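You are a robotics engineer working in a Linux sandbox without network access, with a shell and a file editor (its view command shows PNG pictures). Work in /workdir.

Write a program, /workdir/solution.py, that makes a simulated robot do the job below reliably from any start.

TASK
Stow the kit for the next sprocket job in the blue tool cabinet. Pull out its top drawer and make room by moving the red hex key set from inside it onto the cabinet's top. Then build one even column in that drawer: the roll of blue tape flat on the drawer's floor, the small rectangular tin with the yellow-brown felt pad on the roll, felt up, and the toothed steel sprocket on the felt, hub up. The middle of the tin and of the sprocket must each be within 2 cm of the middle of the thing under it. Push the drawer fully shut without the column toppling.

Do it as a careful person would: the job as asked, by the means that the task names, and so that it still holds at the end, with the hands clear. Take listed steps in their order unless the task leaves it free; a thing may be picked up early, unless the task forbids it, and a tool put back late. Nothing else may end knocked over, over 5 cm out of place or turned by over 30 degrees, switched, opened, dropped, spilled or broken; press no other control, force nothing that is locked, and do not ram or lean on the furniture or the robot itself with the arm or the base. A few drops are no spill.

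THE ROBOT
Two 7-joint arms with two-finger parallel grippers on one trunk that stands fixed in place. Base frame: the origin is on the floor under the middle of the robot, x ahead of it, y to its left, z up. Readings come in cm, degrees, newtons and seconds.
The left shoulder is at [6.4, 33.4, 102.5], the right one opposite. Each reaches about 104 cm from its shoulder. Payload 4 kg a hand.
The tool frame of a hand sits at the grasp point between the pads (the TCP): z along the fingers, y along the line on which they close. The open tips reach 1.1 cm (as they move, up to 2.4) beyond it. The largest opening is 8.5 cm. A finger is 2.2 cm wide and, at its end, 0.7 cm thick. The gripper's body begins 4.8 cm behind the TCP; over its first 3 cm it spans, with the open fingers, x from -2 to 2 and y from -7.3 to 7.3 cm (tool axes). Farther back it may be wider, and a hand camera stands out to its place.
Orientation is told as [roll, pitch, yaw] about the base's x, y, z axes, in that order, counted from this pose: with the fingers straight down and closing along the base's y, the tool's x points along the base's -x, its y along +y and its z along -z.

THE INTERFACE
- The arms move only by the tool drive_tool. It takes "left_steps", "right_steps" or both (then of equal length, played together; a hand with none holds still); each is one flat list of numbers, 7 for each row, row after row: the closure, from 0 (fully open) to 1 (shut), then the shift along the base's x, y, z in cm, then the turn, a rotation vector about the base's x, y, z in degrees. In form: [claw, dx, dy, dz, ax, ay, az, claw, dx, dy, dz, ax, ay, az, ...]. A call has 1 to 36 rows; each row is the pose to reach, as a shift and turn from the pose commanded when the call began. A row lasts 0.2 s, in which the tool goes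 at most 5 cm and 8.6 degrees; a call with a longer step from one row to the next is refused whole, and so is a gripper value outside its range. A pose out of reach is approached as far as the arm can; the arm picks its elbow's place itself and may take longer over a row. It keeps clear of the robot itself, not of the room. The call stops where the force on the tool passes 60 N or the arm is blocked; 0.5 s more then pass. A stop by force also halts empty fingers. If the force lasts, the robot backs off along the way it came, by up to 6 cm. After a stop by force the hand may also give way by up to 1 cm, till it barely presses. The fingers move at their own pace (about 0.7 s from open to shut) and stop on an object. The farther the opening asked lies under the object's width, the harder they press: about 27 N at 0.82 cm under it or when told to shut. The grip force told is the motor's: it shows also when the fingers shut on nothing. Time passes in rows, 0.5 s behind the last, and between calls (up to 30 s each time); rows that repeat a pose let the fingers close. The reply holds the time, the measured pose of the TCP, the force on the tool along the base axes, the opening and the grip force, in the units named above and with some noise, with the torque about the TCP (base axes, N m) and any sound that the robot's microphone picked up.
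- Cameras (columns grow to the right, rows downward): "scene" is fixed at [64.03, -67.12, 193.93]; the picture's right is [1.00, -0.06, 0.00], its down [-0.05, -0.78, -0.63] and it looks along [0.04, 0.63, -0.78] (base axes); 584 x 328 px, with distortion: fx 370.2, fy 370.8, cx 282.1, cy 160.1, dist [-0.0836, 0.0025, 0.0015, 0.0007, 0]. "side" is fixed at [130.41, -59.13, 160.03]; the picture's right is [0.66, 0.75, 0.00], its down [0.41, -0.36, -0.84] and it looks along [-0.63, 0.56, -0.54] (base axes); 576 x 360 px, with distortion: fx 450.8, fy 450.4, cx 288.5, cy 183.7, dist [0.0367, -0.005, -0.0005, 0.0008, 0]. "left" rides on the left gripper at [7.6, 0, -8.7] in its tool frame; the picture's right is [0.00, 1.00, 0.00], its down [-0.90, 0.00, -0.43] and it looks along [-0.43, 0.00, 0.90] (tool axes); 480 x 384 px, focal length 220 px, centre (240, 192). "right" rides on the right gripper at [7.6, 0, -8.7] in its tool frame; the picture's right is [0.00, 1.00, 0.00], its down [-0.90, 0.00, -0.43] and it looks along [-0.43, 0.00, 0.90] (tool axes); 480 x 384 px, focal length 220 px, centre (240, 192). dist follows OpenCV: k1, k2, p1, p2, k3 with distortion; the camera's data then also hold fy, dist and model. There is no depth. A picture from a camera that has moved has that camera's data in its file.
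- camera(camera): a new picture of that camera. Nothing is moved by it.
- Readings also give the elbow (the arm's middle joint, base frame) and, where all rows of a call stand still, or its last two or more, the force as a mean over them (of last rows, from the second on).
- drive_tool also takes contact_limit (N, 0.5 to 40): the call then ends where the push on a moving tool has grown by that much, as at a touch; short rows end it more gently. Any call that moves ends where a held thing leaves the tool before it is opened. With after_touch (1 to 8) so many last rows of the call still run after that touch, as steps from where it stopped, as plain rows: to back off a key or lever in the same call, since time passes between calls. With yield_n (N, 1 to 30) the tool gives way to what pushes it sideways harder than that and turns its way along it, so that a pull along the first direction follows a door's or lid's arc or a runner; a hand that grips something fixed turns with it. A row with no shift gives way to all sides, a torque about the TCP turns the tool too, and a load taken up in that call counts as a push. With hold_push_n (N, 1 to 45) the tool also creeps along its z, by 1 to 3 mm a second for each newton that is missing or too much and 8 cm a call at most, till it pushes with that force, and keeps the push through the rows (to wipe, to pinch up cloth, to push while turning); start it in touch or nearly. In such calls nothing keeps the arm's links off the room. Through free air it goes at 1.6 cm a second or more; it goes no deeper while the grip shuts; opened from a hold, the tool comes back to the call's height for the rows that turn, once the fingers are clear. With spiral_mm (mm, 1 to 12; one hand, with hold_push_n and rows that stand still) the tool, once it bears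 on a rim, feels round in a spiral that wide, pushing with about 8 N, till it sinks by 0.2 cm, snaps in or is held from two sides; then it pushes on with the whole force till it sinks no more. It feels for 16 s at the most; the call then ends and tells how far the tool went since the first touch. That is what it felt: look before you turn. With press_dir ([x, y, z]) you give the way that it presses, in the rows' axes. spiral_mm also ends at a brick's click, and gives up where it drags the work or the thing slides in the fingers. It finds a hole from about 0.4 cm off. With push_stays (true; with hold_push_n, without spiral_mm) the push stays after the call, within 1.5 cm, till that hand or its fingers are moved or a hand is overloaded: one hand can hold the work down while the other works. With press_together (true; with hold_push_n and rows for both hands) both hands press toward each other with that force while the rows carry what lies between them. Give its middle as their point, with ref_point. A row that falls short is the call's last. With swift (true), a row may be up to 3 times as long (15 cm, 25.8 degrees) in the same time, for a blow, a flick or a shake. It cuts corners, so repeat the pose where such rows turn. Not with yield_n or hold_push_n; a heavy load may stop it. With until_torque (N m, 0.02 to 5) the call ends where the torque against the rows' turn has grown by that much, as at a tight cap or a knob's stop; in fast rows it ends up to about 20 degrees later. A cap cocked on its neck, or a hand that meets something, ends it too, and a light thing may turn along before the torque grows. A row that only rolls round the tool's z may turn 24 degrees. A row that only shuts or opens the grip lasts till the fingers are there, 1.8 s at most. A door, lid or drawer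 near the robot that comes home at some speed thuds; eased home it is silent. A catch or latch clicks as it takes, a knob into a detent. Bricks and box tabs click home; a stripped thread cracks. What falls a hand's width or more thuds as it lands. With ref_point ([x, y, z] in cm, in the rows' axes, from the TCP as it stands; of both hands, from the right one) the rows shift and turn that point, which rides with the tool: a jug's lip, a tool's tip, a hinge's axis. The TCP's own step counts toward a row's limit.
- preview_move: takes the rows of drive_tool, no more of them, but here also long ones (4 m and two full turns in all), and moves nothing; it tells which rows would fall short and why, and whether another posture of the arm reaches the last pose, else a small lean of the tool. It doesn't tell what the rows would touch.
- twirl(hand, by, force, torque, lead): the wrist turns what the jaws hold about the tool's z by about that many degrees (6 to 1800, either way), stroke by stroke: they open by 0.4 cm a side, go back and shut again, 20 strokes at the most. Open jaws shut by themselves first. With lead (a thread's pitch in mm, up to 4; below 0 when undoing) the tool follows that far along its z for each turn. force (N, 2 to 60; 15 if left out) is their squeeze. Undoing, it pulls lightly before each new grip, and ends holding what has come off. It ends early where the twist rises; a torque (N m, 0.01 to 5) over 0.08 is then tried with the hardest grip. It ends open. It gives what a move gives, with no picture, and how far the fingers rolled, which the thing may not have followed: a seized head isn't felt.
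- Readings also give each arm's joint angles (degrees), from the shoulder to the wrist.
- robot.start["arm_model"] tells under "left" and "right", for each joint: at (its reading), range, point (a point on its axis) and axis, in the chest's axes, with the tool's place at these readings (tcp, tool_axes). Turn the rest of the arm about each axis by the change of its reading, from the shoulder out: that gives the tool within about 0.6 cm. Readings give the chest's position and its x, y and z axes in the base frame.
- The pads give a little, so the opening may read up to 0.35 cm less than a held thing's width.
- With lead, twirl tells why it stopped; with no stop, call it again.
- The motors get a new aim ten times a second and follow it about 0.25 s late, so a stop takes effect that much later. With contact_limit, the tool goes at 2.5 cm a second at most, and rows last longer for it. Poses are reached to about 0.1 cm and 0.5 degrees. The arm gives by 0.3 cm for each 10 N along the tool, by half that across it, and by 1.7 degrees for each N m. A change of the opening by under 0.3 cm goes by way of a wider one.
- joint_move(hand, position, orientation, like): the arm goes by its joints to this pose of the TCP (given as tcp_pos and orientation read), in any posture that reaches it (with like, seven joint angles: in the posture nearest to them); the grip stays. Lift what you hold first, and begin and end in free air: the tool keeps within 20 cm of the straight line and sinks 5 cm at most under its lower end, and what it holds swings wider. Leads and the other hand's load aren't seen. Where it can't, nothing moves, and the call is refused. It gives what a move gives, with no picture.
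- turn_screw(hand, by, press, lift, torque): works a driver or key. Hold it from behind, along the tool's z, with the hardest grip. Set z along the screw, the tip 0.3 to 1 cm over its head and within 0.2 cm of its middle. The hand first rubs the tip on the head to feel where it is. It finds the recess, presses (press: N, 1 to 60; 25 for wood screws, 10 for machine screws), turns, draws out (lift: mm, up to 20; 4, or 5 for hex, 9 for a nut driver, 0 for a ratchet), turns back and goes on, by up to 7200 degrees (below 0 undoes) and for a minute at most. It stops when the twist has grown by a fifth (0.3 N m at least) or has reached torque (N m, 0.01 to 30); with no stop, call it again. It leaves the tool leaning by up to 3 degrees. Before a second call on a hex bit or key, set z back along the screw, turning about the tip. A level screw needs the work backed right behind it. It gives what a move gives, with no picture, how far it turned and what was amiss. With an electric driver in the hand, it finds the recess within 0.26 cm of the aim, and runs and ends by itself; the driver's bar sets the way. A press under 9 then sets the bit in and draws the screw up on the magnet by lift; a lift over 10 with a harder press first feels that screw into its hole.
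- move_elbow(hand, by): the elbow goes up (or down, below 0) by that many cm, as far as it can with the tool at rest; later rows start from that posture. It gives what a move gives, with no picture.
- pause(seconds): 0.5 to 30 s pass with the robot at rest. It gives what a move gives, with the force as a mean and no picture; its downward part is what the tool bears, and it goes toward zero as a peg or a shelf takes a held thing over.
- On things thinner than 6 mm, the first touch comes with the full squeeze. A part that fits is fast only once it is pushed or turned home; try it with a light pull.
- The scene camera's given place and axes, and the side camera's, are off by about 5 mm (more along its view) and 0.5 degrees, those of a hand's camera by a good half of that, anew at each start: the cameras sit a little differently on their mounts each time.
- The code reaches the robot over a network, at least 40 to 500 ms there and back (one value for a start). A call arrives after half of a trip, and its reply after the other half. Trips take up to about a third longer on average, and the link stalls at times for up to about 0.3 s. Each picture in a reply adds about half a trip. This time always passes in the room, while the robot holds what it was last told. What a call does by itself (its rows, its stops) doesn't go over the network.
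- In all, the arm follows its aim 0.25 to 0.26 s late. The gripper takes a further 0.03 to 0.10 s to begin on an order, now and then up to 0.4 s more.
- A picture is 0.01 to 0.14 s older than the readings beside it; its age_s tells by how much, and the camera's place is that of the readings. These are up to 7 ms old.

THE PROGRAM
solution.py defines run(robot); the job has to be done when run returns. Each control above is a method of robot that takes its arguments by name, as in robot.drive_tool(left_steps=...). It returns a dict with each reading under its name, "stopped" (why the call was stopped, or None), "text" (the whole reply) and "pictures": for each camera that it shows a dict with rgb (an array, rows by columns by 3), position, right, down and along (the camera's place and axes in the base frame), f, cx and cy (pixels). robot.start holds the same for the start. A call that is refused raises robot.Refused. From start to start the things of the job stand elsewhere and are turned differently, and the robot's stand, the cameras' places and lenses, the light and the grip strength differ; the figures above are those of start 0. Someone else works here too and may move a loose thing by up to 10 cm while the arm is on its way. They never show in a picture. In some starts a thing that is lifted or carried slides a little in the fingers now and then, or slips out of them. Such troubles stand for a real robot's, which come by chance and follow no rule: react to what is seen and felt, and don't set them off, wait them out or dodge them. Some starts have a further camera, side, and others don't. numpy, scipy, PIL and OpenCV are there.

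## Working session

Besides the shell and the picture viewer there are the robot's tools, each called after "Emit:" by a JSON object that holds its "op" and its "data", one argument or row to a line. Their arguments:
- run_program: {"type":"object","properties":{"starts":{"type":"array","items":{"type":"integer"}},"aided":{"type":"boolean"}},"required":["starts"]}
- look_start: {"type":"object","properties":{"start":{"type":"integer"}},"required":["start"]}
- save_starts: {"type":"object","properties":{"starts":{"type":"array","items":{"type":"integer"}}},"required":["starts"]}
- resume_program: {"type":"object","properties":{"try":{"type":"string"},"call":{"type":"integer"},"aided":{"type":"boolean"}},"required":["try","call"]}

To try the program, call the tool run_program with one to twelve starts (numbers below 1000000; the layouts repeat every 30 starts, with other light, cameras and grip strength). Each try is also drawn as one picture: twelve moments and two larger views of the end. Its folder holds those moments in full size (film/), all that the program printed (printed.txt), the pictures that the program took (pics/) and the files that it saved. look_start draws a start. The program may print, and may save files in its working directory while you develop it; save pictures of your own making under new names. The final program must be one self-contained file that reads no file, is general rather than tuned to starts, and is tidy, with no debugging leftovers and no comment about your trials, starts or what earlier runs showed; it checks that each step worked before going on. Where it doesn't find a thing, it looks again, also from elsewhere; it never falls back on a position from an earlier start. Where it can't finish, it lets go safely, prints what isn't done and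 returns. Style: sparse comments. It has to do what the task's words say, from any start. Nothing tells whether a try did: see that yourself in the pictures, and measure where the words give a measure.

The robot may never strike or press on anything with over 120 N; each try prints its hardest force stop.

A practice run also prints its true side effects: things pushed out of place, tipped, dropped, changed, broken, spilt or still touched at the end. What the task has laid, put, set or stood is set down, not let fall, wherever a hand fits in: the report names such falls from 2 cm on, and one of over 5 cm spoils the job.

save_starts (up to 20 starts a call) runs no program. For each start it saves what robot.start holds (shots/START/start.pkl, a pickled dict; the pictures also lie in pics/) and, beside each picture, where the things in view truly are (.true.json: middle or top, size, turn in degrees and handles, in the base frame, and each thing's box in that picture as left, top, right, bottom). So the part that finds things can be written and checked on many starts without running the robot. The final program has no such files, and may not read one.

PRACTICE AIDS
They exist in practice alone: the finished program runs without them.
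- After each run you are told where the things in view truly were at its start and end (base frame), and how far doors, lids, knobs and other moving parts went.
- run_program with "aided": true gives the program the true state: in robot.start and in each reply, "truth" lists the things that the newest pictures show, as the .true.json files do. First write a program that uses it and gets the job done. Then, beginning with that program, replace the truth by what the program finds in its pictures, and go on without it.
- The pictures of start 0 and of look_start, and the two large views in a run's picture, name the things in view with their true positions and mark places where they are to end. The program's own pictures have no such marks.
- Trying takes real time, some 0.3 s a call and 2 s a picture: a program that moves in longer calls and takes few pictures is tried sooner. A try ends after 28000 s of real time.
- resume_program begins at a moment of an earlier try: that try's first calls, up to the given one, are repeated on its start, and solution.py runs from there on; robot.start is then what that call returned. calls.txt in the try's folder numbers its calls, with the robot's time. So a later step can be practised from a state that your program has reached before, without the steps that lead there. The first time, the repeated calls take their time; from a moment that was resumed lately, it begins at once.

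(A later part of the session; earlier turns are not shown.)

```bash
cd /workdir/dev && cat p3_body.py p4_plan.py p5_scene.py
```

```text
class Body:
    """The robot's controls, with the newest readings."""

    def __init__(self, robot):
        self.robot, self.state = robot, robot.start
        self.arms = {hand: Arm(robot.start, hand) for hand in HANDS}
        self.aim = {hand: self.pose(hand) for hand in HANDS}
        self.closure = {hand: float(np.clip(1 - self.gap(hand) / MAX_GAP, 0, 1)) for hand in HANDS}

    def pose(self, hand):
        R = Rotation.from_euler('xyz', self.state[f'{hand}_orientation'], degrees=True).as_matrix()
        return np.array(self.state[f'{hand}_tcp_pos']), R @ FINGERS_DOWN

    def joints(self, hand):
        return np.array(self.state[f'{hand}_joint angles'])

    def gap(self, hand):
        return self.state[f'{hand}_grip_width']

    def force(self, hand):
        return np.array(self.state[f'{hand}_contact_force'])

    def drive(self, hand, rows, **options):
        steps = [float(x) for row in rows for x in (self.closure[hand], *row)]
        self.state = self.robot.drive_tool(**{f'{hand}_steps': steps}, **options)
        p, R = self.aim[hand]
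        p, R = p + rows[-1, :3], turn(rows[-1, 3:]) @ R
        astray = np.linalg.norm(p - self.pose(hand)[0]) > .7
        self.aim[hand] = self.pose(hand) if self.state['stopped'] or astray else (p, R)
        LOG(self, hand, 'drive')
        return self.state['stopped']

    def move(self, hand, p, R=None, speed=16., eased=True, **options):
        """Straight move, in as many calls as it takes. Tells why it stopped, if it did."""
        while True:
            p0, R0 = self.aim[hand]
            whole = np.r_[p - p0, np.zeros(3) if R is None else turn_between(R0, R)]
            rows = max(np.linalg.norm(whole[:3]) / (.2 * speed), np.linalg.norm(whole[3:]) / 8.)
            rows = max(1, int(np.ceil(rows * (np.pi / 2 if eased else 1))))
            calls = int(np.ceil(rows / 34))
            shares = np.linspace(0, 1, int(np.ceil(rows / calls)) + 1)[1:]
            if eased:
                shares = (1 - np.cos(np.pi * shares)) / 2
            stopped = self.drive(hand, np.r_[shares, 1.][:, None] * whole / calls, **options)
            if stopped or calls == 1:
                return stopped

    def reach(self, hand, p, R=None, **options):
        """A move through free air, which has to arrive."""
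        stopped = self.move(hand, p, R, **options)
        if flat_distance(self.pose(hand)[0], p) > 1 or abs(self.pose(hand)[0][2] - p[2]) > 1:
            raise Trouble(f'the {hand} hand did not arrive ({stopped or "out of reach"})')

    def feel(self, hand, p, limit, speed=1.5):
        """Creep toward p; true if something was touched on the way."""
        return bool(self.move(hand, p, speed=speed, eased=False, contact_limit=limit))

    def open(self, hand, gap):
        self.closure[hand] = 1 - gap / MAX_GAP
        if abs(self.gap(hand) - gap) > .2:
            self.drive(hand, np.zeros((2, 6)))

    def shut(self, hand):
        self.closure[hand] = 1.
        self.drive(hand, np.zeros((4, 6)))
        return self.gap(hand)

    def swing(self, hand, q, depth=0):
        """Joint move to the posture q, in halves if the robot will not take it whole."""
        p, R, _, _ = self.arms[hand].forward(q)
        angles = Rotation.from_matrix(R[0] @ FINGERS_DOWN).as_euler('xyz', degrees=True)
        try:
            self.state = self.robot.joint_move(hand=hand, position=p[0].tolist(), orientation=angles.tolist(),
                                               like=q.tolist())
            self.aim[hand] = self.pose(hand) if self.state['stopped'] else (p[0], R[0])
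            LOG(self, hand, 'swing')
        except self.robot.Refused as refusal:
            SAY('REFUSED', refusal)
            if depth == 2:
                raise Trouble(f'the {hand} arm cannot change its posture ({refusal})')
            self.swing(hand, (self.joints(hand) + q) / 2, depth + 1)
            self.swing(hand, q, depth + 1)
        if self.state['stopped']:
            raise Trouble(f'the {hand} arm was stopped ({self.state["stopped"]})')

    def picture(self, camera):
        reply = self.robot.camera(camera=camera)
        SHOT(self, camera, reply)
        return reply['pictures'][camera]


SAFE_Z = 108.        # a hand changes posture no lower than this
CARRY_Z = 100.3      # underside of a carried thing
HOVER, NEAR = 11.5, 3.5
FIRST_PULL, HANDLE_GAP, FRONT_GAP, PUSH_GAP = 9., 6., 8., 2.
FRONT_MIDDLE, FRONT_WIDTH, FRONT_Z = (INNER_FRONT + LIP_U) / 2, LIP_U - INNER_FRONT, 92.6
PUSH_U = LIP_U + 1.1  # the TCP when the side of the fingers touches the lip


@dataclass
class Plan:
    hand: str
    posture: np.ndarray
    p: np.ndarray
    R: np.ndarray
    merit: float
    target: np.ndarray = None
    shown: np.ndarray = None


def best_plan(plans, what):
    plans = [plan for plan in plans if np.isfinite(plan.merit)]
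    if not plans:
        raise Trouble(f'no arm can {what}')
    return max(plans, key=lambda plan: plan.merit)


def likeness(p, R, earlier, scale):
    """How much the poses resemble those of the earlier plans."""
    return sum(np.exp(-np.sum((p - plan.p) ** 2, 1) / scale ** 2 - np.sum(turn_between(R, plan.R) ** 2, 1) / 900)
               for plan in earlier)


def hover_over(p, R):
    return p + HOVER * (UP - .6 * R[..., 2] * [1, 1, 0])


def lifted(p, z):
    p = np.array(p, float)
    p[..., 2] = np.maximum(p[..., 2], z)
    return p


def in_sight(eye, clear, cabinet, p, R, points):
    """How well the hand's camera shows each point, from each pose of the hand."""
    lens = p + R @ eye.position
    local = (points - p[:, None]) @ R
    rays = points - lens[:, None]
    depth = np.maximum((local - eye.position) @ eye.axes[:, 2], 1)
    steepness = -rays[..., 2] / np.linalg.norm(rays, axis=-1)
    sharp = ramp(eye.focal[0] / depth * steepness, 2.5, 4.2) * ramp(steepness, .5, .7)
    return eye.look_up(clear, local) * sharp * cabinet.shows(points, lens[:, None])


def plan_look(arms, eyes, cabinet, things, points, wanted, earlier):
    """A new pose from which a hand's camera shows as many of the wanted points as it can."""
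    middle = np.average(points, 0, wanted)
    aims = middle + np.array([(0, 0, 0), (9, 9, 0), (9, -9, 0), (-9, 9, 0), (-9, -9, 0)])
    aim, yaw, tilt, distance = choices(range(len(aims)), np.arange(0, 360, 30), (-20, 0, 20, 40), (22, 31, 40))
    R = top_down(yaw, tilt)
    plans = []
    for hand, eye in eyes.items():
        p = lifted(aims[aim.astype(int)] - distance[:, None] * R[..., 2] - R @ eye.position, SAFE_Z)
        trial = Trial(arms[hand], arms[hand].posture(p, R), cabinet, things).go(p, R, MAX_GAP)
        clear = cv2.erode(eye.unhidden(hand_solids(MAX_GAP)), np.ones((41, 41)), borderValue=0)
        shown = in_sight(eye, clear, cabinet, p, R, points)
        merit = np.where(trial.room > 2, trial.merit(), -np.inf) + 4 * shown @ wanted / wanted.sum()
        merit -= likeness(p, R, earlier, 8.)
        i = np.argmax(merit)
        plans.append(Plan(hand, trial.first[i], p[i], R[i], merit[i], shown=shown[i]))
    return best_plan(plans, 'get a view of the cabinet')


def plan_handle(arms, cabinet, failed):
    """A level pinch on the handle's lip, for the first stretch of the pull."""
    v, yaw, roll, flip = choices(np.linspace(-25, 25, 11), (-40, -30, -15, 0, 15, 30, 40), (-1, 1), (0, 1))
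    z = heading(cabinet.facing + 180 + yaw)
    R = tool_frame(z, roll[:, None] * UP)
    p = cabinet.at(cabinet.pulled + LIP_U + .3, v, LIP_Z)
    pulled = replace(cabinet, pulled=FIRST_PULL)
    end = p + (FIRST_PULL - cabinet.pulled) * cabinet.out
    plans = []
    for hand, arm in arms.items():
        start = lifted(p - 5 * z, SAFE_Z)
        trial = Trial(arm, arm.posture(start, R, flip), cabinet).go(start, R, MAX_GAP)
        trial.go(p - 5 * z, R, HANDLE_GAP, 2).go(p, R, HANDLE_GAP).go(end, R, HANDLE_GAP, 1, pulled)
        trial.go(end - 5 * z, R, HANDLE_GAP, 1, pulled).go(lifted(end - 5 * z, SAFE_Z), R, HANDLE_GAP, 2, pulled)
        merit = trial.merit() - (yaw / 60) ** 2 - np.abs(v) / 150 - np.abs(trial.first[:, 4:7:2]).sum(1) / 3000
        merit -= likeness(p, R, failed, 6.)
        i = np.argmax(merit)
        plans.append(Plan(hand, trial.first[i], p[i], R[i], merit[i]))
    return best_plan(plans, 'reach the handle')


def plan_slide(arms, cabinet, things, failed, push):
    """Fingers down at the drawer's front: clamped on it to pull it out, or side-on against the lip to push it in."""
    v, about, tilt = choices(np.linspace(-24, 24, 13), (0, 180) if push else (-90, 90), (0, 15, 30))
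    R = top_down(cabinet.facing + about, tilt)
    gap, to = (PUSH_GAP, 0.) if push else (FRONT_GAP, cabinet.free_pull())
    p = cabinet.at(cabinet.pulled + (PUSH_U if push else FRONT_MIDDLE), v, FRONT_Z)
    lead = 2.5 * cabinet.out * push
    plans = []
    for hand, arm in arms.items():
        start = lifted(p + lead, SAFE_Z)
        trial = Trial(arm, arm.posture(start, R), cabinet, things).go(start, R, gap).go(p + lead, R, gap, 2)
        for pulled in np.linspace(cabinet.pulled, to, 5)[1:]:
            moved = replace(cabinet, pulled=pulled)
            end = p + (pulled - cabinet.pulled) * cabinet.out
            trial.go(end, R, gap, 1, moved)
        trial.go(lifted(end + lead, SAFE_Z), R, gap, 2, moved)
        merit = trial.merit() - tilt / 40 - np.abs(v) / 100 - likeness(p, R, failed, 6.)
        i = np.argmax(merit)
        plans.append(Plan(hand, trial.first[i], p[i], R[i], merit[i]))
    return best_plan(plans, 'reach the front of the drawer')


def grasps(thing):
    """TCP poses that take the thing, and how awkward each is."""
    kind = KINDS[thing.name]
    round_about, tilts = np.arange(0, 360, 15), (-15, 0, 15, 25, 35, 45)
    if thing.name == TAPE:
        yaw, tilt, side = choices(round_about, tilts, (-1, 1))
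        shift, awkward = TAPE_WALL_MIDDLE * side[:, None] * heading(yaw - 90), 0
    elif thing.name == SPROCKET:
        yaw, tilt = choices(round_about, tilts)
        shift, awkward = 0, 0
    else:
        yaw, tilt, along = choices((thing.yaw, thing.yaw + 180), tilts, (-1.5, 0, 1.5))
        shift, awkward = along[:, None] * heading(yaw), np.abs(along) / 5
    R, t = top_down(yaw, tilt), np.radians(tilt)[:, None]
    pad = thing.pos + shift + (kind.tips + np.cos(t) + 1.1 * np.abs(np.sin(t))) * UP
    return pad - (tip_reach(kind.grip) - 1) * R[..., 2], R, awkward + np.abs(tilt) / 50


def set_downs(trial, thing, p, R, targets):
    """Ways to set down, level, a thing that is held at the poses p, R: which hold, where, TCP pose, and merit."""
    gap = KINDS[thing.name].gap
    hold, goal, spin = choices(range(len(p)), range(len(targets)), np.arange(-160, 161, 20))
    hold, goal = hold.astype(int), targets[goal.astype(int)]
    spun = turn(spin[:, None] * UP)
    p, R = goal + (spun @ (p[hold] - thing.pos)[..., None])[..., 0], spun @ R[hold]
    trial = trial.subset(hold).go(p + (CARRY_Z - goal[:, 2:]) * UP, R, gap, 4)
    trial.go(p, R, gap, 2).go(lifted(hover_over(p, R), SAFE_Z), R, MAX_GAP, 2)
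    return hold, goal, p, R, trial.merit() - np.abs(spin) / 500 - flat_distance(goal, thing.pos) / 300


def plan_transfer(arms, cabinet, thing, others, targets, failed):
    """The best way to take the thing so that it can be set down at one of the targets."""
    gap = KINDS[thing.name].gap
    p, R, awkward = grasps(thing)
    awkward = awkward + likeness(p, R, failed, 2.)
    sheltered = thing.in_drawer and cabinet.local(solid(thing))[:, 0].min() < HALF_U + .8
    plans = []
    for hand, arm in {} if sheltered else arms.items():
        hover = hover_over(p, R)
        trial = Trial(arm, arm.posture(lifted(hover, SAFE_Z), R), cabinet, others)
        trial.go(lifted(hover, SAFE_Z), R, MAX_GAP).go(hover, R, MAX_GAP).go(p + NEAR * UP, R, MAX_GAP).go(p, R, gap)
        trial.go(p + (CARRY_Z - thing.pos[2]) * UP, R, gap, 2)
        merit = trial.merit() - awkward
        short = np.array([i for i in np.argsort(-merit)[:14] if np.isfinite(merit[i])], int)
        if len(short):
            hold, _, _, _, merit = set_downs(trial.subset(short), thing, p[short], R[short], targets)
            merit -= awkward[short[hold]]
            i = short[hold[np.argmax(merit)]]
            plans.append(Plan(hand, trial.first[i], p[i], R[i], merit.max()))
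    return best_plan(plans, f'carry the {thing.name}')


def plan_set_down(hand, trial, thing, p, R, targets):
    _, goal, p, R, merit = set_downs(trial, thing, p[None], R[None], targets)
    i = np.argmax(merit)
    return best_plan([Plan(hand, None, p[i], R[i], merit[i], goal[i])], f'set down the {thing.name}')


def plan_peek(trial, eye, clear, plan):
    """Where, on the way to setting a thing down, the hand's camera sees past it to the target."""
    cabinet = trial.cabinet
    way, distance = choices(np.arange(0, 360, 30), (0, 5, 9, 13))
    shift = distance[:, None] * heading(way)
    over = plan.p + (CARRY_Z - plan.target[2]) * UP
    R = np.broadcast_to(plan.R, (len(way), 3, 3))
    trial = trial.subset(np.zeros(len(way), int)).go(over + shift, R, MAX_GAP, 4).go(over, R, MAX_GAP)
    u, v, _ = cabinet.local(plan.target + shift).T
    above = (np.abs(v) < INNER_HALF - 5) & (u > 6 - HALF_U) & (u < cabinet.pulled + INNER_FRONT - 6)
    shown = in_sight(eye, clear, cabinet, over + shift, R, plan.target + 4.5 * heading(np.arange(0, 360, 20)))
    merit = np.where(above, trial.merit() / 4 + np.minimum(shown.mean(1), .8) - distance / 50, -np.inf)
    return over + shift[np.argmax(merit)]


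def room_at(spots, thing, others):
    """The gap that the thing would have to the nearest of the others at its level."""
    gaps = [flat_distance(spots, other.pos) - KINDS[other.name].radius - KINDS[thing.name].radius
            for other in others if other.in_drawer == (spots[..., 2].min() < FRONT_TOP)]
    return np.min(gaps + [np.full(spots.shape[:-1], 10.)], 0)


def strain_at(spots, arms):
    return np.maximum(np.min([flat_distance(spots, arm.shoulder) for arm in arms.values()], 0) - 50, 0) / 2


def plan_drag(arms, cabinet, thing, others, failed):
    """Shut fingertips on top of a thing that cannot be taken where it is, to draw it into the open."""
    kind = KINDS[thing.name]
    way, distance = choices(np.arange(0, 360, 20), (5, 9, 13))
    shifts = distance[:, None] * heading(way)
    u, v, _ = cabinet.local(thing.pos + shifts).T
    back, front, side = (HALF_U, cabinet.pulled + INNER_FRONT, INNER_HALF) if thing.in_drawer else (-MAT_U, MAT_U, MAT_V)
    margin = np.minimum.reduce([u - back, front - u, side - np.abs(v)])
    passing = room_at(thing.pos + np.linspace(.3, 1, 5)[:, None, None] * shifts, thing, others).min(0)
    worth = np.minimum(room_at(thing.pos + shifts, thing, others), margin - 4) - strain_at(thing.pos + shifts, arms)
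    free = (margin > kind.radius + .5) & (passing > min(room_at(thing.pos, thing, others), .5))
    shifts = shifts[[i for i in np.argsort(distance / 6 - worth) if free[i]][:3]]

    spots = {TAPE: TAPE_WALL_MIDDLE * heading(np.arange(0, 360, 45)), SPROCKET: np.zeros((1, 3))}.get(
        thing.name, np.array([-3., 0, 3.])[:, None] * heading(thing.yaw))
    spot, shift, yaw, tilt = choices(range(len(spots)), range(len(shifts)), np.arange(0, 360, 20), (0, 20, 35, 50))
    spot, shift = spots[spot.astype(int)], shifts[shift.astype(int)]
    R = top_down(yaw, tilt)
    z = R[..., 2]
    p = thing.pos + spot + (kind.height + 1.1 * np.sin(np.radians(tilt)))[:, None] * UP - tip_reach(0) * z
    plans = []
    for hand, arm in arms.items() if len(shifts) else ():
        start = lifted(p - 9 * z, SAFE_Z)
        trial = Trial(arm, arm.posture(start, R), cabinet, others).go(start, R, 0).go(p - 9 * z, R, 0)
        trial.go(p, R, 0, 3).go(p + shift, R, 0, 2).go(p + shift - 4 * z, R, 0)
        trial.go(lifted(p + shift - 4 * z, SAFE_Z), R, 0, 2)
        merit = trial.merit() - tilt / 100 - np.linalg.norm(spot, axis=1) / 10 - likeness(p, R, failed, 2.)
        i = np.argmax(merit)
        plans.append(Plan(hand, trial.first[i], p[i], R[i], merit[i], p[i] + shift[i]))
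    return best_plan(plans, f'get at the {thing.name}')


def parked(arm, cabinet):
    """A posture with the hand up and out to the side."""
    outward = np.sign(arm.shoulder[1])
    swing, radius = choices((85, 70, 100, 55), (30, 25))
    p = lifted(arm.shoulder + radius[:, None] * heading(outward * swing), 119.)
    R = top_down(outward * swing, np.full(len(p), 10.))
    trial = Trial(arm, arm.posture(p, R), cabinet).go(p, R, MAX_GAP)
    return trial.first[np.argmax(trial.merit() - np.arange(len(p)) / 50)]


def column_spot(arms, cabinet):
    """A place on the open drawer's floor, clear of its walls and handy for both arms."""
    spots = cabinet.at((HALF_U + INNER_FRONT + cabinet.pulled) / 2 + 1, np.linspace(-14, 14, 15), FLOOR_Z)
    strain = sum((flat_distance(spots, arm.shoulder) - 45) ** 2 for arm in arms.values())
    return spots[np.argmin(strain)]


def free_spots(arms, cabinet, thing, others, count=6):
    """Places on the cabinet's top in easy reach, with room all round."""
    spots = cabinet.at(*choices(np.arange(-12, 12.1, 2), np.arange(-23, 23.1, 2)), TOP_Z)
    room = room_at(spots, thing, others)
    merit = np.where(room > 2, room - strain_at(spots, arms) - flat_distance(spots, thing.pos) / 30, -np.inf)
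    found = []
    while len(found) < count and np.isfinite(merit.max()):
        found.append(spots[np.argmax(merit)])
        merit[flat_distance(spots, found[-1]) < 5] = -np.inf
    if not found:
        raise Trouble('no room is left on the top of the cabinet')
    return np.array(found)


class Scene:
    """What is known of the cabinet and the things, kept up to date from the pictures of the hands."""

    def __init__(self, cabinet):
        self.cabinet, self.things, self.others = cabinet, {}, []

    def besides(self, name=None, places=()):
        """Everything but the named thing and what it rests on at these places."""
        return [thing for thing in (*self.things.values(), *self.others) if thing.name != name and not any(
            flat_distance(thing.pos, place) < 5 and thing.top[2] < place[2] + .3 for place in places)]

    def covers(self, name, z):
        return [thing for thing in self.besides(name) if thing.top[2] > z + KINDS[name].face + .5]

    def areas(self):
        """Middle and half size of the surfaces that things may lie on."""
        cabinet = self.cabinet
        areas = [(cabinet.at(0, 0, TOP_Z), (MAT_U - 1.5, MAT_V - 1.5))]
        if cabinet.pulled > FIRST_PULL + 1:
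            back, front = HALF_U - 7, cabinet.pulled + INNER_FRONT - 1.5
            areas.append((cabinet.at((back + front) / 2, 0, FLOOR_Z), ((front - back) / 2, INNER_HALF - 1.5)))
        return areas

    def slide(self, pulled):
        for name, thing in self.things.items():
            if thing.in_drawer:
                self.things[name] = replace(thing, pos=thing.pos + (pulled - self.cabinet.pulled) * self.cabinet.out)
        self.cabinet.pulled = pulled

    def notice(self, view, held=None):
        """Check the known things that the view should show, and look for the missing ones."""
        for thing in sorted(self.things.values(), key=lambda thing: -thing.top[2]):
            name, covers = thing.name, self.covers(thing.name, thing.pos[2])
            patch = Patch(view, self.cabinet, thing.pos + KINDS[name].face * UP, (0, 0), .2, covers)
            if patch.slant() > 1.3 or patch.best(name, [thing.yaw], True).seen < .4:
                continue
            found = follow(view, self.cabinet, thing, covers)
            if found.match > PLAIN_MATCH and found.seen > .3:
                self.things[name] = found
            elif name != held:
                del self.things[name]
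        for name in (*COLUMN, KEYS):
            if name not in self.things:
                self.seek(view, name)
        self.others = strangers(view, self.cabinet, list(self.things.values()), self.others)

    def seek(self, view, name):
        places = self.areas() + [(thing.top, (3., 3.)) for thing in self.things.values()]
        finds = []
        for middle, half in places:
            covers = [thing for thing in self.covers(name, middle[2]) if thing.name != OTHER]
            found = detect(view, self.cabinet, name, middle, half, covers)
            inside = (np.abs(self.cabinet.local(found.pos) - self.cabinet.local(middle))[:2] < np.add(half, 1)).all()
            if inside and found.match > PLAIN_MATCH and found.seen > .45:
                finds.append(found)
        if finds:
            best = max(finds, key=lambda thing: thing.match)
            stacked = [thing for thing in finds if flat_distance(thing.pos, best.pos) < 4]
            self.things[name] = max(stacked, key=lambda thing: thing.pos[2])
            self.others = [thing for thing in self.others if room_at(thing.pos, thing, [self.things[name]]) > 0]
```

```bash
cd /workdir/dev && cat p6_job.py dbg.py build.sh
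```

```text
class Job:
    def __init__(self, robot):
        self.body = Body(robot)
        self.arms = self.body.arms
        self.given_eyes = {hand: Camera.of(robot.start['pictures'][hand]).seen_from(*self.body.pose(hand))
                           for hand in HANDS}
        self.eyes, self.mounts = dict(self.given_eyes), {}
        self.scene = None
        self.active = set(HANDS)  # the hands that are not parked
        self.hold = None          # hand, name, and the thing's place and heading in the tool frame
        self.failed = []          # plans that did not work
        self.done = set()

    @property
    def cabinet(self):
        return self.scene.cabinet

    def run(self):
        self.find_cabinet()
        for _ in range(2):
            self.open_drawer()
            self.arrange()
            if self.shut_drawer():
                return
        raise Trouble('the drawer does not shut')

    # Moving about

    def rise(self, hand):
        p, _ = self.body.aim[hand]
        if p[2] < SAFE_Z - .5:
            self.body.reach(hand, lifted(p, SAFE_Z))

    def park(self, hand):
        if hand in self.active:
            self.rise(hand)
            self.body.swing(hand, parked(self.arms[hand], self.cabinet))
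            self.active.discard(hand)

    def begin(self, plan, gap=MAX_GAP):
        for hand in self.active - {plan.hand}:
            self.park(hand)
        self.rise(plan.hand)
        self.active.add(plan.hand)
        self.body.swing(plan.hand, plan.posture)
        self.body.open(plan.hand, gap)
        return plan.hand

    def trial(self, hand, obstacles):
        return Trial(self.arms[hand], [self.body.joints(hand)], self.cabinet, obstacles)

    # Looking

    def view(self, name, picture=None):
        clear = self.eyes[name].unhidden(hand_solids(self.body.gap(name))) if name in HANDS else None
        view = View(name, picture or self.body.picture(name), clear)
        view.camera = view.given.shifted(self.mounts.get(name, np.zeros(6)))
        return view

    def look(self, hand):
        self.scene.notice(self.view(hand), self.hold and self.hold[1])
        NOTE(self)

    def survey(self, areas, hands):
        """Bring a camera to one new pose after another over the areas; tells the hand and the share still unseen."""
        points = np.concatenate([middle + 2 * UP + np.outer(a, self.cabinet.out) + np.outer(b, self.cabinet.side)
                                 for middle, half in areas
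                                 for a, b in [choices(*(np.arange(3 - h, h - 2.9, 4.) for h in half))]])
        wanted, earlier = np.ones(len(points)), []
        for allowed in hands:
            plan = plan_look(self.arms, {hand: self.eyes[hand] for hand in allowed}, self.cabinet,
                             self.scene.besides(), points, wanted, earlier)
            earlier.append(plan)
            wanted *= 1 - .95 * plan.shown
            yield self.begin(plan), wanted.mean()

    def locate(self, name):
        """The thing, looked for on the top and in the drawer unless its place is known."""
        areas = self.scene.areas()
        for where in (areas[::-1] if name == KEYS or name in self.done else areas) * 2:
            if name not in self.scene.things:
                for hand, unseen in self.survey([where], [HANDS] * 4):
                    self.look(hand)
                    if name in self.scene.things or unseen < .03:
                        break
        if name not in self.scene.things:
            raise Trouble(f'the {name} is nowhere to be seen')
        return self.scene.things[name]

    def find_cabinet(self):
        """Find the cabinet, how the cameras sit on the hands, and what stands on the top."""
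        pictures = self.body.state['pictures']
        views = [self.view(name, picture) for name, picture in pictures.items()]
        for lean in (0, 15, 15):
            if lean:
                for hand in HANDS:
                    p, R = self.body.aim[hand]
                    self.body.reach(hand, p + [3, 0, 4], turn([0, -lean, 0]) @ R)
                views = [self.view(name) for name in pictures]
            cabinet, _, support = fit_cabinet(views, rough_cabinet(views))
            if support > 80:
                break
        else:
            raise Trouble('the cabinet is nowhere to be seen')
        self.scene = Scene(cabinet)
        close = []
        for hand, unseen in self.survey(self.scene.areas(), [HANDS[:1], HANDS[1:], HANDS, HANDS]):
            close.append(self.view(hand))
            if len(close) > 1 and unseen < .08:
                break
        self.scene.cabinet, self.mounts, support = fit_cabinet(views + close, cabinet)
        self.eyes = {hand: eye.shifted(self.mounts[hand]) for hand, eye in self.given_eyes.items()}
        for view in close:
            self.scene.notice(view)
        NOTE(self, support)

    # The drawer

    def open_drawer(self):
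        for _ in range(5):
            if self.cabinet.pulled < FIRST_PULL - .5:
                self.pull_by_handle()
            elif self.cabinet.pulled < self.cabinet.free_pull() - 2:
                self.pull_by_front()
            else:
                self.done.add('open')
                return
        raise Trouble('the drawer does not come out')

    def pull(self, plan, to, width):
        """Shut the fingers on the drawer and draw it out, as far as it follows them."""
        body, hand, out = self.body, plan.hand, self.cabinet.out
        if abs(body.shut(hand) - width) < .8:
            start, way = body.aim[hand][0], to - self.cabinet.pulled
            if not body.move(hand, start + max(way - 2, 0) * out, speed=7):
                body.feel(hand, start + way * out, 15, speed=2.5)
            self.scene.slide(self.cabinet.pulled + (body.aim[hand][0] - start) @ out)
        if self.cabinet.pulled < to - .5:
            self.failed.append(plan)

    def pull_by_handle(self):
        plan = plan_handle(self.arms, self.cabinet, self.failed)
        hand, back = self.begin(plan, HANDLE_GAP), -5 * plan.R[:, 2]
        self.body.reach(hand, plan.p + back, plan.R)
        self.body.feel(hand, plan.p, 8, speed=2.5)
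        self.pull(plan, FIRST_PULL, LIP_HEIGHT)
        self.body.open(hand, HANDLE_GAP)
        self.body.reach(hand, self.body.aim[hand][0] + back)

    def pull_by_front(self):
        plan = plan_slide(self.arms, self.cabinet, self.scene.besides(), self.failed, push=False)
        hand = self.begin(plan, FRONT_GAP)
        self.body.reach(hand, plan.p + NEAR * UP, plan.R)
        self.body.feel(hand, plan.p, 6, speed=2.5)
        self.pull(plan, self.cabinet.free_pull(), FRONT_WIDTH)
        self.body.open(hand, FRONT_GAP)

    def shut_drawer(self):
        """Ease the drawer home; true if it went all the way."""
        body, cabinet = self.body, self.cabinet
        on_top = [thing for thing in self.scene.besides() if not thing.in_drawer]
        plan = plan_slide(self.arms, cabinet, on_top, self.failed, push=True)
        hand, home = self.begin(plan, PUSH_GAP), plan.p - cabinet.pulled * cabinet.out
        body.reach(hand, plan.p + 2.5 * cabinet.out, plan.R)
        body.move(hand, plan.p - cabinet.out, speed=2.5)
        met = body.feel(hand, home + 3 * cabinet.out, 18, speed=2.5)
        met = met or body.feel(hand, home - 1.5 * cabinet.out, 20, speed=1.2)
        self.scene.slide(max((body.pose(hand)[0] - home) @ cabinet.out, 0))
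        SAY('shut', met, (body.pose(hand)[0] - home) @ cabinet.out)
        body.reach(hand, body.aim[hand][0] + 2.5 * cabinet.out)
        if met and cabinet.pulled < .7:
            self.done.add('shut')
        return 'shut' in self.done

    # The things

    def place_for(self, name):
        """Where the thing belongs in the column, or None while what goes under it is not in its place."""
        spot = column_spot(self.arms, self.cabinet)
        for below in COLUMN[:COLUMN.index(name)]:
            thing = self.scene.things.get(below)
            if thing is None or not self.is_at(thing, spot):
                return None
            spot = thing.top
        return spot

    @staticmethod
    def is_at(thing, spot):
        return abs(thing.pos[2] - spot[2]) < .5 and flat_distance(thing.pos, spot) < (5 if thing.name == TAPE else 1)

    def next_move(self):
        """The thing to move next, and whether it goes into the column rather than onto the top."""
        self.done -= {'keys out', 'column'}
        if self.locate(KEYS).in_drawer:
            return KEYS, False
        self.done.add('keys out')
        for i, name in enumerate(COLUMN):
            thing, spot = self.locate(name), self.place_for(name)
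            if spot is None:
                return self.next_move()
            if not self.is_at(thing, spot):
                later = [self.scene.things[other] for other in COLUMN[i + 1:] if other in self.scene.things]
                for other in sorted(later, key=lambda other: -other.pos[2]):
                    lies_on = other.pos[2] > thing.pos[2] + .5 and room_at(thing.pos, thing, [other]) < 0
                    if lies_on or room_at(spot, thing, [other]) < 1:
                        return other.name, False
                return name, True
        self.done.add('column')
        return None

    def arrange(self):
        """Move one thing after another till the key set is on the top and the column stands."""
        last = 'things keep ending up out of place'
        for _ in range(24):
            move = self.next_move()
            if move is None:
                return
            SAY('MOVE', move)
            try:
                self.shift(*move)
            except Trouble as trouble:
                SAY('TROUBLE', trouble)
                last = trouble
                self.let_go()
        raise Trouble(last)

    def targets(self, name, to_column):
        spot = self.place_for(name) if to_column else None
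        if spot is not None:
            return spot[None]
        return free_spots(self.arms, self.cabinet, self.scene.things[name], self.scene.besides(name))

    def shift(self, name, to_column):
        thing, targets = self.scene.things[name], self.targets(name, to_column)
        obstacles = self.scene.besides(name, [thing.pos, *targets])
        try:
            plan = plan_transfer(self.arms, self.cabinet, thing, obstacles, targets, self.failed)
        except Trouble:
            self.drag(thing)
        else:
            if self.take(plan, thing):
                self.put(plan.hand, name, to_column)

    def unmoved(self, thing):
        """The thing as just seen, provided it still lies about where it did."""
        now = self.scene.things.get(thing.name)
        if now and np.linalg.norm(now.pos - thing.pos) < 1.2 and abs(wrap(now.yaw - thing.yaw, 180)) < 7:
            return now

    def drag(self, thing):
        body = self.body
        plan = plan_drag(self.arms, self.cabinet, thing, self.scene.besides(thing.name, [thing.pos]), self.failed)
        SAY('DRAG', plan)
        hand, z = self.begin(plan), plan.R[:, 2]
        self.look(hand)
        now = self.unmoved(thing)
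        if now:
            p = plan.p + now.pos - thing.pos
            self.failed.append(plan)
            body.open(hand, 0)
            body.reach(hand, p - 9 * z, plan.R)
            body.reach(hand, p - 2.5 * z)
            if body.feel(hand, p + 2.5 * z, 2, speed=1):
                body.move(hand, body.aim[hand][0] + plan.target - plan.p, speed=3, eased=False, hold_push_n=4,
                          press_dir=[0, 0, -1])
            body.move(hand, body.aim[hand][0] - 4 * z)
            self.rise(hand)
            body.open(hand, MAX_GAP)
            del self.scene.things[thing.name]
            self.look(hand)

    def take(self, plan, planned):
        """Grip the thing, following it by eye on the way down; false if it has gone elsewhere or was missed."""
        body, name, kind = self.body, planned.name, KINDS[planned.name]
        SAY('TAKE', plan.hand, round(plan.merit, 2), 'tilt', np.degrees(np.arccos(-plan.R[2, 2])).round())
        hand, p, R = self.begin(plan), plan.p, plan.R
        hover = hover_over(p, R)
        for stand_off in (hover - p, NEAR * UP):
            body.reach(hand, p + stand_off, R)
            self.look(hand)
            thing = self.unmoved(planned)
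            if thing:
                spin = turn(wrap(thing.yaw - planned.yaw, 180) * UP)
                p, R = thing.pos + spin @ (plan.p - planned.pos), spin @ plan.R
            if not thing or self.trial(hand, self.scene.besides(name, [thing.pos])).go(p, R, kind.gap).room[0] < 0:
                SAY('GONE')
                body.reach(hand, hover)
                return False
        body.reach(hand, p + NEAR * UP, R)
        body.open(hand, kind.gap)
        body.feel(hand, p, 5, speed=2)
        if body.aim[hand][0][2] < p[2] + .8 and abs(body.shut(hand) - kind.grip) < .7:
            self.note_hold(hand, thing)
            return True
        SAY('MISSED')
        self.failed.append(plan)
        body.open(hand, kind.gap)
        self.withdraw(hand)
        return False

    def withdraw(self, hand):
        p, R = self.body.aim[hand]
        self.body.reach(hand, p + NEAR * UP, speed=8)
        self.body.open(hand, MAX_GAP)
        self.body.reach(hand, hover_over(p, R))
        self.look(hand)

    def note_hold(self, hand, thing):
        p, R = self.body.aim[hand]
        self.hold = hand, thing.name, (thing.pos - p) @ R, heading(thing.yaw) @ R

    def held(self):
        """The held thing, where the hand has it now."""
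        hand, name, offset, along = self.hold
        p, R = self.body.aim[hand]
        self.scene.things[name] = Thing(name, p + R @ offset, azimuth(R @ along) if KINDS[name].half else 0.)
        return self.scene.things[name]

    def still_holds(self):
        hand, name = self.hold[:2]
        return self.body.gap(hand) > KINDS[name].grip - 1

    def carry(self, hand, p, R, look=False):
        stopped = self.body.move(hand, p, R, speed=11)
        name = self.held().name
        if stopped or not self.still_holds():
            raise Trouble(f'the {name} did not arrive ({stopped or "it slipped"})')
        if look:
            self.look(hand)
            self.note_hold(hand, self.scene.things[name])

    def put(self, hand, name, to_column):
        """Carry the held thing to its place, after a look at that place, and set it down there."""
        body, scene = self.body, self.scene
        self.done.add(name)
        for _ in range(4):
            p, R = body.aim[hand]
            self.carry(hand, p + (CARRY_Z - self.held().pos[2]) * UP, R)
            p, R = body.aim[hand]
            targets = self.targets(name, to_column)
            trial = self.trial(hand, scene.besides(name, targets))
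            plan = plan_set_down(hand, trial, self.held(), p, R, targets)
            hidden = hand_solids(body.gap(hand)) + [(solid(self.held(), .2) - p) @ R]
            self.carry(hand, plan_peek(trial, self.eyes[hand], self.eyes[hand].unhidden(hidden), plan), plan.R, True)
            for height in (CARRY_Z - plan.target[2], NEAR, NEAR):
                target = self.checked(name, plan.target, to_column)
                if target is None:
                    break
                p = target - plan.R @ self.hold[2]
                self.carry(hand, p + height * UP, plan.R, look=height == NEAR and body.aim[hand][0][2] > p[2] + NEAR + .3)
            if target is not None and self.set_down(hand, p, target):
                return
        raise Trouble(f'the {name} found no place to rest')

    def checked(self, name, target, to_column):
        """The target as the newest pictures have it, or None if it has gone or is not free."""
        spot = self.place_for(name) if to_column and target[2] < TOP_Z else target
        if spot is not None and flat_distance(spot, target) < 1.5:
            others = [thing for thing in self.scene.besides(name) if thing.top[2] > spot[2] + .3]
            if room_at(spot, self.scene.things[name], others) > 0:
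                return spot

    def set_down(self, hand, p, target):
        body, name = self.body, self.hold[1]
        touched = body.feel(hand, p - 1.2 * UP, 3, speed=1.2)
        if touched and self.still_holds() and body.aim[hand][0][2] > p[2] + .5:
            body.feel(hand, p, 10, speed=1)
        SAY('SET', touched, body.aim[hand][0] - p)
        if not self.still_holds():
            raise Trouble(f'the {name} slipped')
        if not touched or body.aim[hand][0][2] > p[2] + 1.8:
            return False
        self.scene.things[name] = replace(self.held(), pos=target)
        self.hold = None
        body.open(hand, KINDS[name].gap)
        self.withdraw(hand)
        return True

    def let_go(self):
        """Set down whatever is still in a hand, right where it is, and lift the hands clear."""
        body = self.body
        if self.hold:
            hand, name = self.hold[:2]
            body.drive(hand, np.zeros((3, 6)))
            if self.still_holds():
                body.feel(hand, body.aim[hand][0] + (FLOOR_Z - 1 - self.held().pos[2]) * UP, 3, speed=2)
            self.hold = None
            del self.scene.things[name]
            body.open(hand, KINDS[name].gap)
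            self.withdraw(hand)
        for hand in self.active:
            if body.closure[hand] == 1:
                body.open(hand, FRONT_GAP)
            self.rise(hand)


STEPS = {'open': 'pull out the top drawer', 'keys out': 'move the hex key set onto the top',
         'column': 'build the column', 'shut': 'shut the drawer'}


def run(robot):
    job = Job(robot)
    try:
        job.run()
    except (Trouble, robot.Refused) as trouble:
        print(f'Stopped: {trouble}.')
        print('Not done:', '; '.join(text for step, text in STEPS.items() if step not in job.done))
    try:
        if job.scene:
            job.let_go()
            for hand in HANDS:
                job.park(hand)
    except (Trouble, robot.Refused) as trouble:
        print(f'The hands may not be clear: {trouble}.')
import pickle
SHOTS=[]
LOGF=open('log.txt','a')
def SAY(*a):
    print(*a,file=LOGF); LOGF.flush()
def LOG(b, h, tag):
    L=b.state
    extra=[l for l in L['text'].split('\n') if not l.startswith(('left_','right_','chest','time'))  and 'joints allow' not in l]
    SAY(f"  {tag} {h[0]} t{L['time']} p{L[h+'_tcp_pos']} o{L[h+'_orientation']} F{L[h+'_contact_force']} w{L[h+'_grip_width']} g{L[h+'_grasp_force']} q{[round(x) for x in L[h+'_joint angles']]}", ('STOP '+L['stopped']) if L['stopped'] else '', *[e for e in extra if not L['stopped'] or L['stopped'][:30] not in e])
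NAMES={'masking tape':TAPE,'oiled felt pad':TIN,'timing sprocket':SPROCKET,'hex key set':KEYS,'socket':OTHER}
def true_things(truth):
    return {NAMES[t['name']]:Thing(NAMES[t['name']],np.r_[t['centre'][:2],t['foot_top_z'][0]],t['yaw'],t['tilt']) for t in truth or [] if t['name'] in NAMES}
np.set_printoptions(precision=2,suppress=True,linewidth=200)
def SHOT(body, cam, reply):
    pic=reply['pictures'][cam]
    rec=dict(cam=cam,pic=dict(pic),truth=reply.get('truth'),state={k:v for k,v in body.state.items() if k not in('pictures','text','truth','arm_model')})
    rec['pic']['rgb']=cv2.imencode('.png',pic['rgb'])[1]
    SHOTS.append(rec)
    pickle.dump(rec,open('shots.pkl','ab'))
def NOTE(job,*more):
    import copy
    c=job.cabinet; T=true_things(SHOTS[-1]['truth']); o=f'LOOK {len(SHOTS)-1} '
    if more: SAY('CAB',c,more,job.mounts)
    for t in (*job.scene.things.values(),*job.scene.others):
        o+=f'| {t.name[:4]} {c.local(t.pos).round(1)} y{wrap(t.yaw-c.facing,180):.0f} m{t.match:.2f} s{t.seen:.2f} '
        if t.name in T: o+=f'E{np.linalg.norm(T[t.name].pos-t.pos):.1f} '+(f'TILT{T[t.name].match} ' if T[t.name].match>3 else '')
    SAY(o)
    pickle.dump(dict(note=len(SHOTS)-1,cab=vars(c),mounts=job.mounts,hold=job.hold,things=[vars(t) for t in (*job.scene.things.values(),*job.scene.others)]),open('shots.pkl','ab'))
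#!/bin/bash
cd /workdir/dev
P="p0_head.py p1_arm.py p2_see.py p2b_find.py p3_body.py p4_plan.py p5_scene.py p6_job.py"
if [ "$1" = final ]; then cat $P | grep -vE '^\s*(SAY|NOTE|LOG|SHOT)\(' > ../solution.py; else cat $P dbg.py > ../solution.py; fi
python3 -c "import ast;ast.parse(open('/workdir/solution.py').read())"; wc -l ../solution.py
```

```bash
cd /workdir/dev && cat lib.py lg.py util.py t7.py t11.py; ls /workdir /workdir/runs* | head -60
```

```text
from util import *
import time
DBG=[]
exec(''.join(open('/workdir/dev/'+f).read() for f in ('p0_head.py','p1_arm.py','p2_see.py','p2b_find.py','p4_plan.py','p5_scene.py')))
def pose_of(st,h): return np.array(st[h+'_tcp_pos']),Rotation.from_euler('xyz',st[h+'_orientation'],degrees=True).as_matrix()@FINGERS_DOWN
def mkview(name,pic,st,mount=np.zeros(6)):
    clear=None
    if name in HANDS:
        clear=Camera.of(pic).seen_from(*pose_of(st,name)).shifted(mount).unhidden(hand_solids(st[name+'_grip_width']))
    v=View(name,pic,clear); v.camera=v.given.shifted(mount); v.rgb=pic['rgb']; return v
def truecab(s):
    C,u,v=cab(s%30); C[2]=0; return Cabinet(C,float(azimuth(u)))
NAMES={'masking tape':TAPE,'oiled felt pad':TIN,'timing sprocket':SPROCKET,'hex key set':KEYS,'socket':OTHER}
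def true_things(truth):
    return {NAMES[t['name']]:Thing(NAMES[t['name']],np.r_[t['centre'][:2],t['foot_top_z'][0]],t['yaw'],t['tilt']) for t in truth or [] if t['name'] in NAMES}
def stream(run):
    f=open(glob.glob(f'/workdir/runs/{run}/shots.pkl')[0],'rb'); S=[]; N={}
    while True:
        try: r=pickle.load(f)
        except EOFError: break
        if 'note' in r: N[r['note']]=r
        else: r['pic']['rgb']=cv2.imdecode(r['pic']['rgb'],1); S.append(r)
    first=N[min(N)] if N else None
    for i,r in enumerate(S):
        n=N.get(i,first); r['note']=n
        if n:
            r['cab']=Cabinet(**n['cab']); r['things']=[Thing(**t) for t in n['things']]
            r['view']=lambda r=r,n=n: mkview(r['cam'],r['pic'],r['state'],n['mounts'].get(r['cam'],np.zeros(6)))
    return S
def show(items,cols=4,layers=None):
    ims=[];lab=[]
    for run,idx in items:
        S=stream(run)
        for i in idx:
            r=S[i]; v=r['view'](); im=v.rgb.copy()
            for t in r['things']: cv2.polylines(im,[cv2.convexHull(v.camera.pixels(solid(t)).round().astype(np.int32))],True,(0,255,0),1)
            ims.append(im); lab.append(f'{run} {i}')
            if layers: ims.append((np.dstack([v.red,v.yellow,v.blue])*255).astype(np.uint8)); lab.append('')
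    montage(ims,cols,labels=lab)
import sys,re,glob
# compact view of a run's log
for pat in sys.argv[1:]:
  for f in sorted(glob.glob(f'/workdir/runs/{pat}/log.txt')):
    print('==',f.split('/')[-2]); out=[]; prev={}
    for l in open(f):
        l=l.rstrip()
        if l.startswith('LOOK'):
            parts=l.split('| '); new={}; o=''
            for p in parts[1:]:
                k=p[:4]; k+=str(sum(x.startswith(k) for x in new)) if k=='othe' else ''
                pos=[float(x) for x in re.search(r'\[(.*?)\]',p).group(1).split()]; new[k]=pos
                e=re.search(r'E([\d.]+)',p); m=float(re.search(r' m(-?[\d.]+)',p).group(1)); held=pos[2] not in (96,85.2,87.7,89.6)
                if k not in prev and not held: o+=f' +{k}{pos}m{m}'
                elif k in prev and pos[2]==prev[k][2] and not held and max(abs(a-b) for a,b in zip(pos,prev[k]))>1 and not(pos[2]<90 and abs(pos[1]-prev[k][1])<.2): o+=f' ~{k}{prev[k]}>{pos}'
                if e and float(e.group(1))>.55 and m>0: o+=f' {k}:E{e.group(1)}'
                if 'TILT' in p: o+=f' {k}:'+re.search(r'TILT\S+',p).group(0)
                if 0<m<.5 and k[:4]!='othe' and p!=prev.get('txt'+k): o+=f' {k}:m{m}'
                new['txt'+k]=p
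            o+=''.join(f' -{k}' for k in prev if k not in new and k[:3]!='txt'); prev=new
            if o: out.append(f'L{parts[0][5:].strip()}{o};')
        elif l.startswith('  '):
            if 'STOP' in l and 'as much as was asked' not in l: out.append('\n   '+l[:60]+l[l.index('STOP'):][:170]+'\n')
            elif 'heard' in l: out.append('<'+re.search(r'heard.*',l).group(0)[:25]+'>')
        elif l.startswith('MOVE'): out.append('\n '+l[5:])
        elif l.startswith('DRAG'): out.append('DRAG')
        elif l.startswith(('CAB','       ')): pass
        elif l.startswith('SET'): out.append('SET'+('' if 'True' in l else '!NO')+re.sub(r'.*\s(\S+?)\s*\]',r' \1',l))
        else: out.append(l[:150])
    print(' '.join(out))
import pickle, json, glob, sys, numpy as np, cv2
sys.path.insert(0,'/workdir/dev')
np.set_printoptions(precision=2,suppress=True,linewidth=170)
def start(s): return pickle.load(open(f'/workdir/shots/{s}/start.pkl','rb'))
def truth(s):
    T={}
    for f in glob.glob(f'/workdir/shots/{s}/pics/*.true.json'):
        for t in json.load(open(f))['things']: T[t['name']]=t
    return T
def cab(s):
    T=truth(s); u=np.array(T['top tool cabinet drawer']['axis']); u/=np.linalg.norm(u)
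    return np.array(T['tool cabinet top']['top']),u,np.cross([0,0,1],u)
def load(path):
    p=json.load(open(path.replace('.png','.json')))
    p={k:(np.array(v) if isinstance(v,list) else v) for k,v in p.items()}
    p['rgb']=cv2.imread(path)[:,:,::-1].copy(); return p
def proj(pic,P):
    d=np.asarray(P,float)-pic['position']
    z=np.maximum(d@pic['along'],1e-3); x=d@pic['right']/z; y=d@pic['down']/z
    if 'dist' in pic:
        k1,k2,p1,p2,k3=pic['dist']; r=np.minimum(x*x+y*y,2); g=1+r*(k1+r*(k2+r*k3))
        x,y=x*g+2*p1*x*y+p2*(r+2*x*x),y*g+p1*(r+2*y*y)+2*p2*x*y
    return np.stack([pic['f']*x+pic['cx'],pic.get('fy',pic['f'])*y+pic['cy']],-1)
def sample(pic,P):
    uv=proj(pic,P).astype(np.float32)
    return cv2.remap(pic['rgb'],uv[...,0],uv[...,1],cv2.INTER_LINEAR)
def shots(run):
    S=pickle.load(open(glob.glob(f'/workdir/runs/{run}*/shots.pkl')[0] if '/' not in run else run,'rb'))
    for r in S: r['pic']['rgb']=cv2.imdecode(r['pic']['rgb'],1)
    return S
def montage(ims,cols,path='/workdir/pics/z.png',labels=None,size=None):
    ims=[np.ascontiguousarray(cv2.resize(i,size,interpolation=cv2.INTER_AREA) if size else i).copy() for i in ims]
    ims=[i if i.ndim==3 else np.dstack([i]*3) for i in ims]
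    if labels:
        for i,l in zip(ims,labels): cv2.putText(i,l,(3,13),0,.42,(255,255,0),1)
    ims+=[np.zeros_like(ims[0])]*(-len(ims)%cols)
    cv2.imwrite(path,np.vstack([np.hstack(ims[i:i+cols]) for i in range(0,len(ims),cols)])[:,:,::-1])
from lib import *
rows=[]
for run,s,m in pickle.load(open('mounts.pkl','rb')):
    T=truecab(s); T.pulled=T.free_pull()
    for r in shots(run):
        if r['cam'] not in HANDS or ' ' not in r['tag']: continue
        v=mkview(r['cam'],r['pic'],r['state'],m[r['cam']]); TT=true_things(r['truth'])
        tag,name=r['tag'].split(' ',1)
        if name not in TT: continue
        t=TT[name]; t0=time.time()
        f=detect(v,T,name,t.pos+[3,-2,0],(8,8))
        e=f.pos-t.pos; sl=(t.pos-v.camera.position)[:2]/(v.camera.position[2]-t.pos[2])
        rows.append((name,tag,s,np.linalg.norm(e),e[:2]@unit(sl),np.linalg.norm(sl),wrap(f.yaw-t.yaw,180) if KINDS[name].half else 0,f.match,f.seen,time.time()-t0))
for n in (TAPE,TIN,SPROCKET,KEYS):
  for tag in('hover','near','held','over','low','after'):
    R=np.array([r[3:] for r in rows if r[0]==n and r[1]==tag])
    if len(R): print(n[:5],tag[:4],'err',R[:,0],'along',R[:,1],'yaw',abs(R[:,3]).max().round(1),'m',R[:,4],'seen',R[:,5].min().round(2),R[:,6].mean().round(2))
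from lib import *
def balance(rgb):
    rgb=cv2.GaussianBlur(rgb.astype(np.float32),(0,0),.6)
    px=rgb[::3,::3].reshape(-1,3)+5; m=px.mean(1,keepdims=True); ch=px/m
    grey=(np.abs(ch-1).max(1)<.22)&(m[:,0]>25)&(m[:,0]<140)
    cast=np.median(ch[grey],0); 
    return np.minimum(rgb/cast,255/cast.max()),cast
items=[]
for run,s,m in pickle.load(open('mounts.pkl','rb')):
    T=truecab(s); T.pulled=32
    for r in shots(run):
        if r['cam'] in HANDS and r['tag'].split()[0] in('hover','near','after'): items.append((mkview(r['cam'],r['pic'],r['state'],m[r['cam']]),true_things(r['truth']),T,s))
for run in ('007_start34','008_start39','008_start59','008_start32'):
    for r in stream(run): items.append((r['view'](),true_things(r['truth']),r['cab'],run))
for s in range(30):
    d=start(s)
    for c in HANDS: items.append((mkview(c,d['pictures'][c],d),true_things(truth(s).values()),truecab(s),s))
res={k:[] for k in(TAPE,TIN,KEYS,'bg','card')}; casts=[]
for v,TT,c,s in items:
    im,cast=balance(v.rgb); casts.append(cast); r,g,b=cv2.split(im)
    F=np.dstack([(b-r)/(b+r+20),(g-b)/(g+b+20),(r-g)/(r+g+20)])
    for n,t in TT.items():
        if n not in res: continue
        cov=[x for x in TT.values() if x is not t and x.top[2]>t.top[2]+.5]
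        if n==TAPE: P=4.85*heading(np.arange(0,360,10.))
        elif n==TIN: a,b_=choices(np.linspace(-3,3,6),np.linspace(-2,2,6)); P=np.outer(a,heading(t.yaw))+np.outer(b_,heading(t.yaw+90))
        else: a,b_=choices(np.linspace(-4,4,18),(-1.5,1.5)); P=np.outer(a,heading(t.yaw))+np.outer(b_,heading(t.yaw+90))
        P=(P+t.pos+KINDS[n].face*UP)[None]; ok=(v.camera.look_up(v.clear*v.camera.unhidden([solid(x,.3) for x in cov]),P)>.99)&c.shows(P,v.camera.position)
        if ok.sum()>15: res[n].append(np.median(v.camera.look_up(F,P)[ok],0))
    P=c.at(*choices(np.arange(-19,19,.5),np.arange(-30,30,.5)),TOP_Z)[None]; ok=v.camera.look_up(v.clear*v.camera.unhidden([solid(x,1.5) for x in TT.values()]),P)>.99
    if ok.sum()>500: res['bg'].append(np.percentile(v.camera.look_up(F,P)[ok],95,axis=0))
print(np.percentile(casts,[0,5,50,95,100],axis=0).T)
for k,x in res.items():
    if x: print(k,len(x)); print(np.percentile(x,[0,2,10,50,90,98,100],axis=0).T.round(2))
/workdir:
dev
pics
runs
shots
solution.py
start0
summ.py

/workdir/runs:
003_start0
004_start1
005_start0
005_start13
005_start14
005_start20
005_start29
005_start4
005_start6
005_start9
006_start4
007_start34
008_start32
008_start39
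008_start59
```

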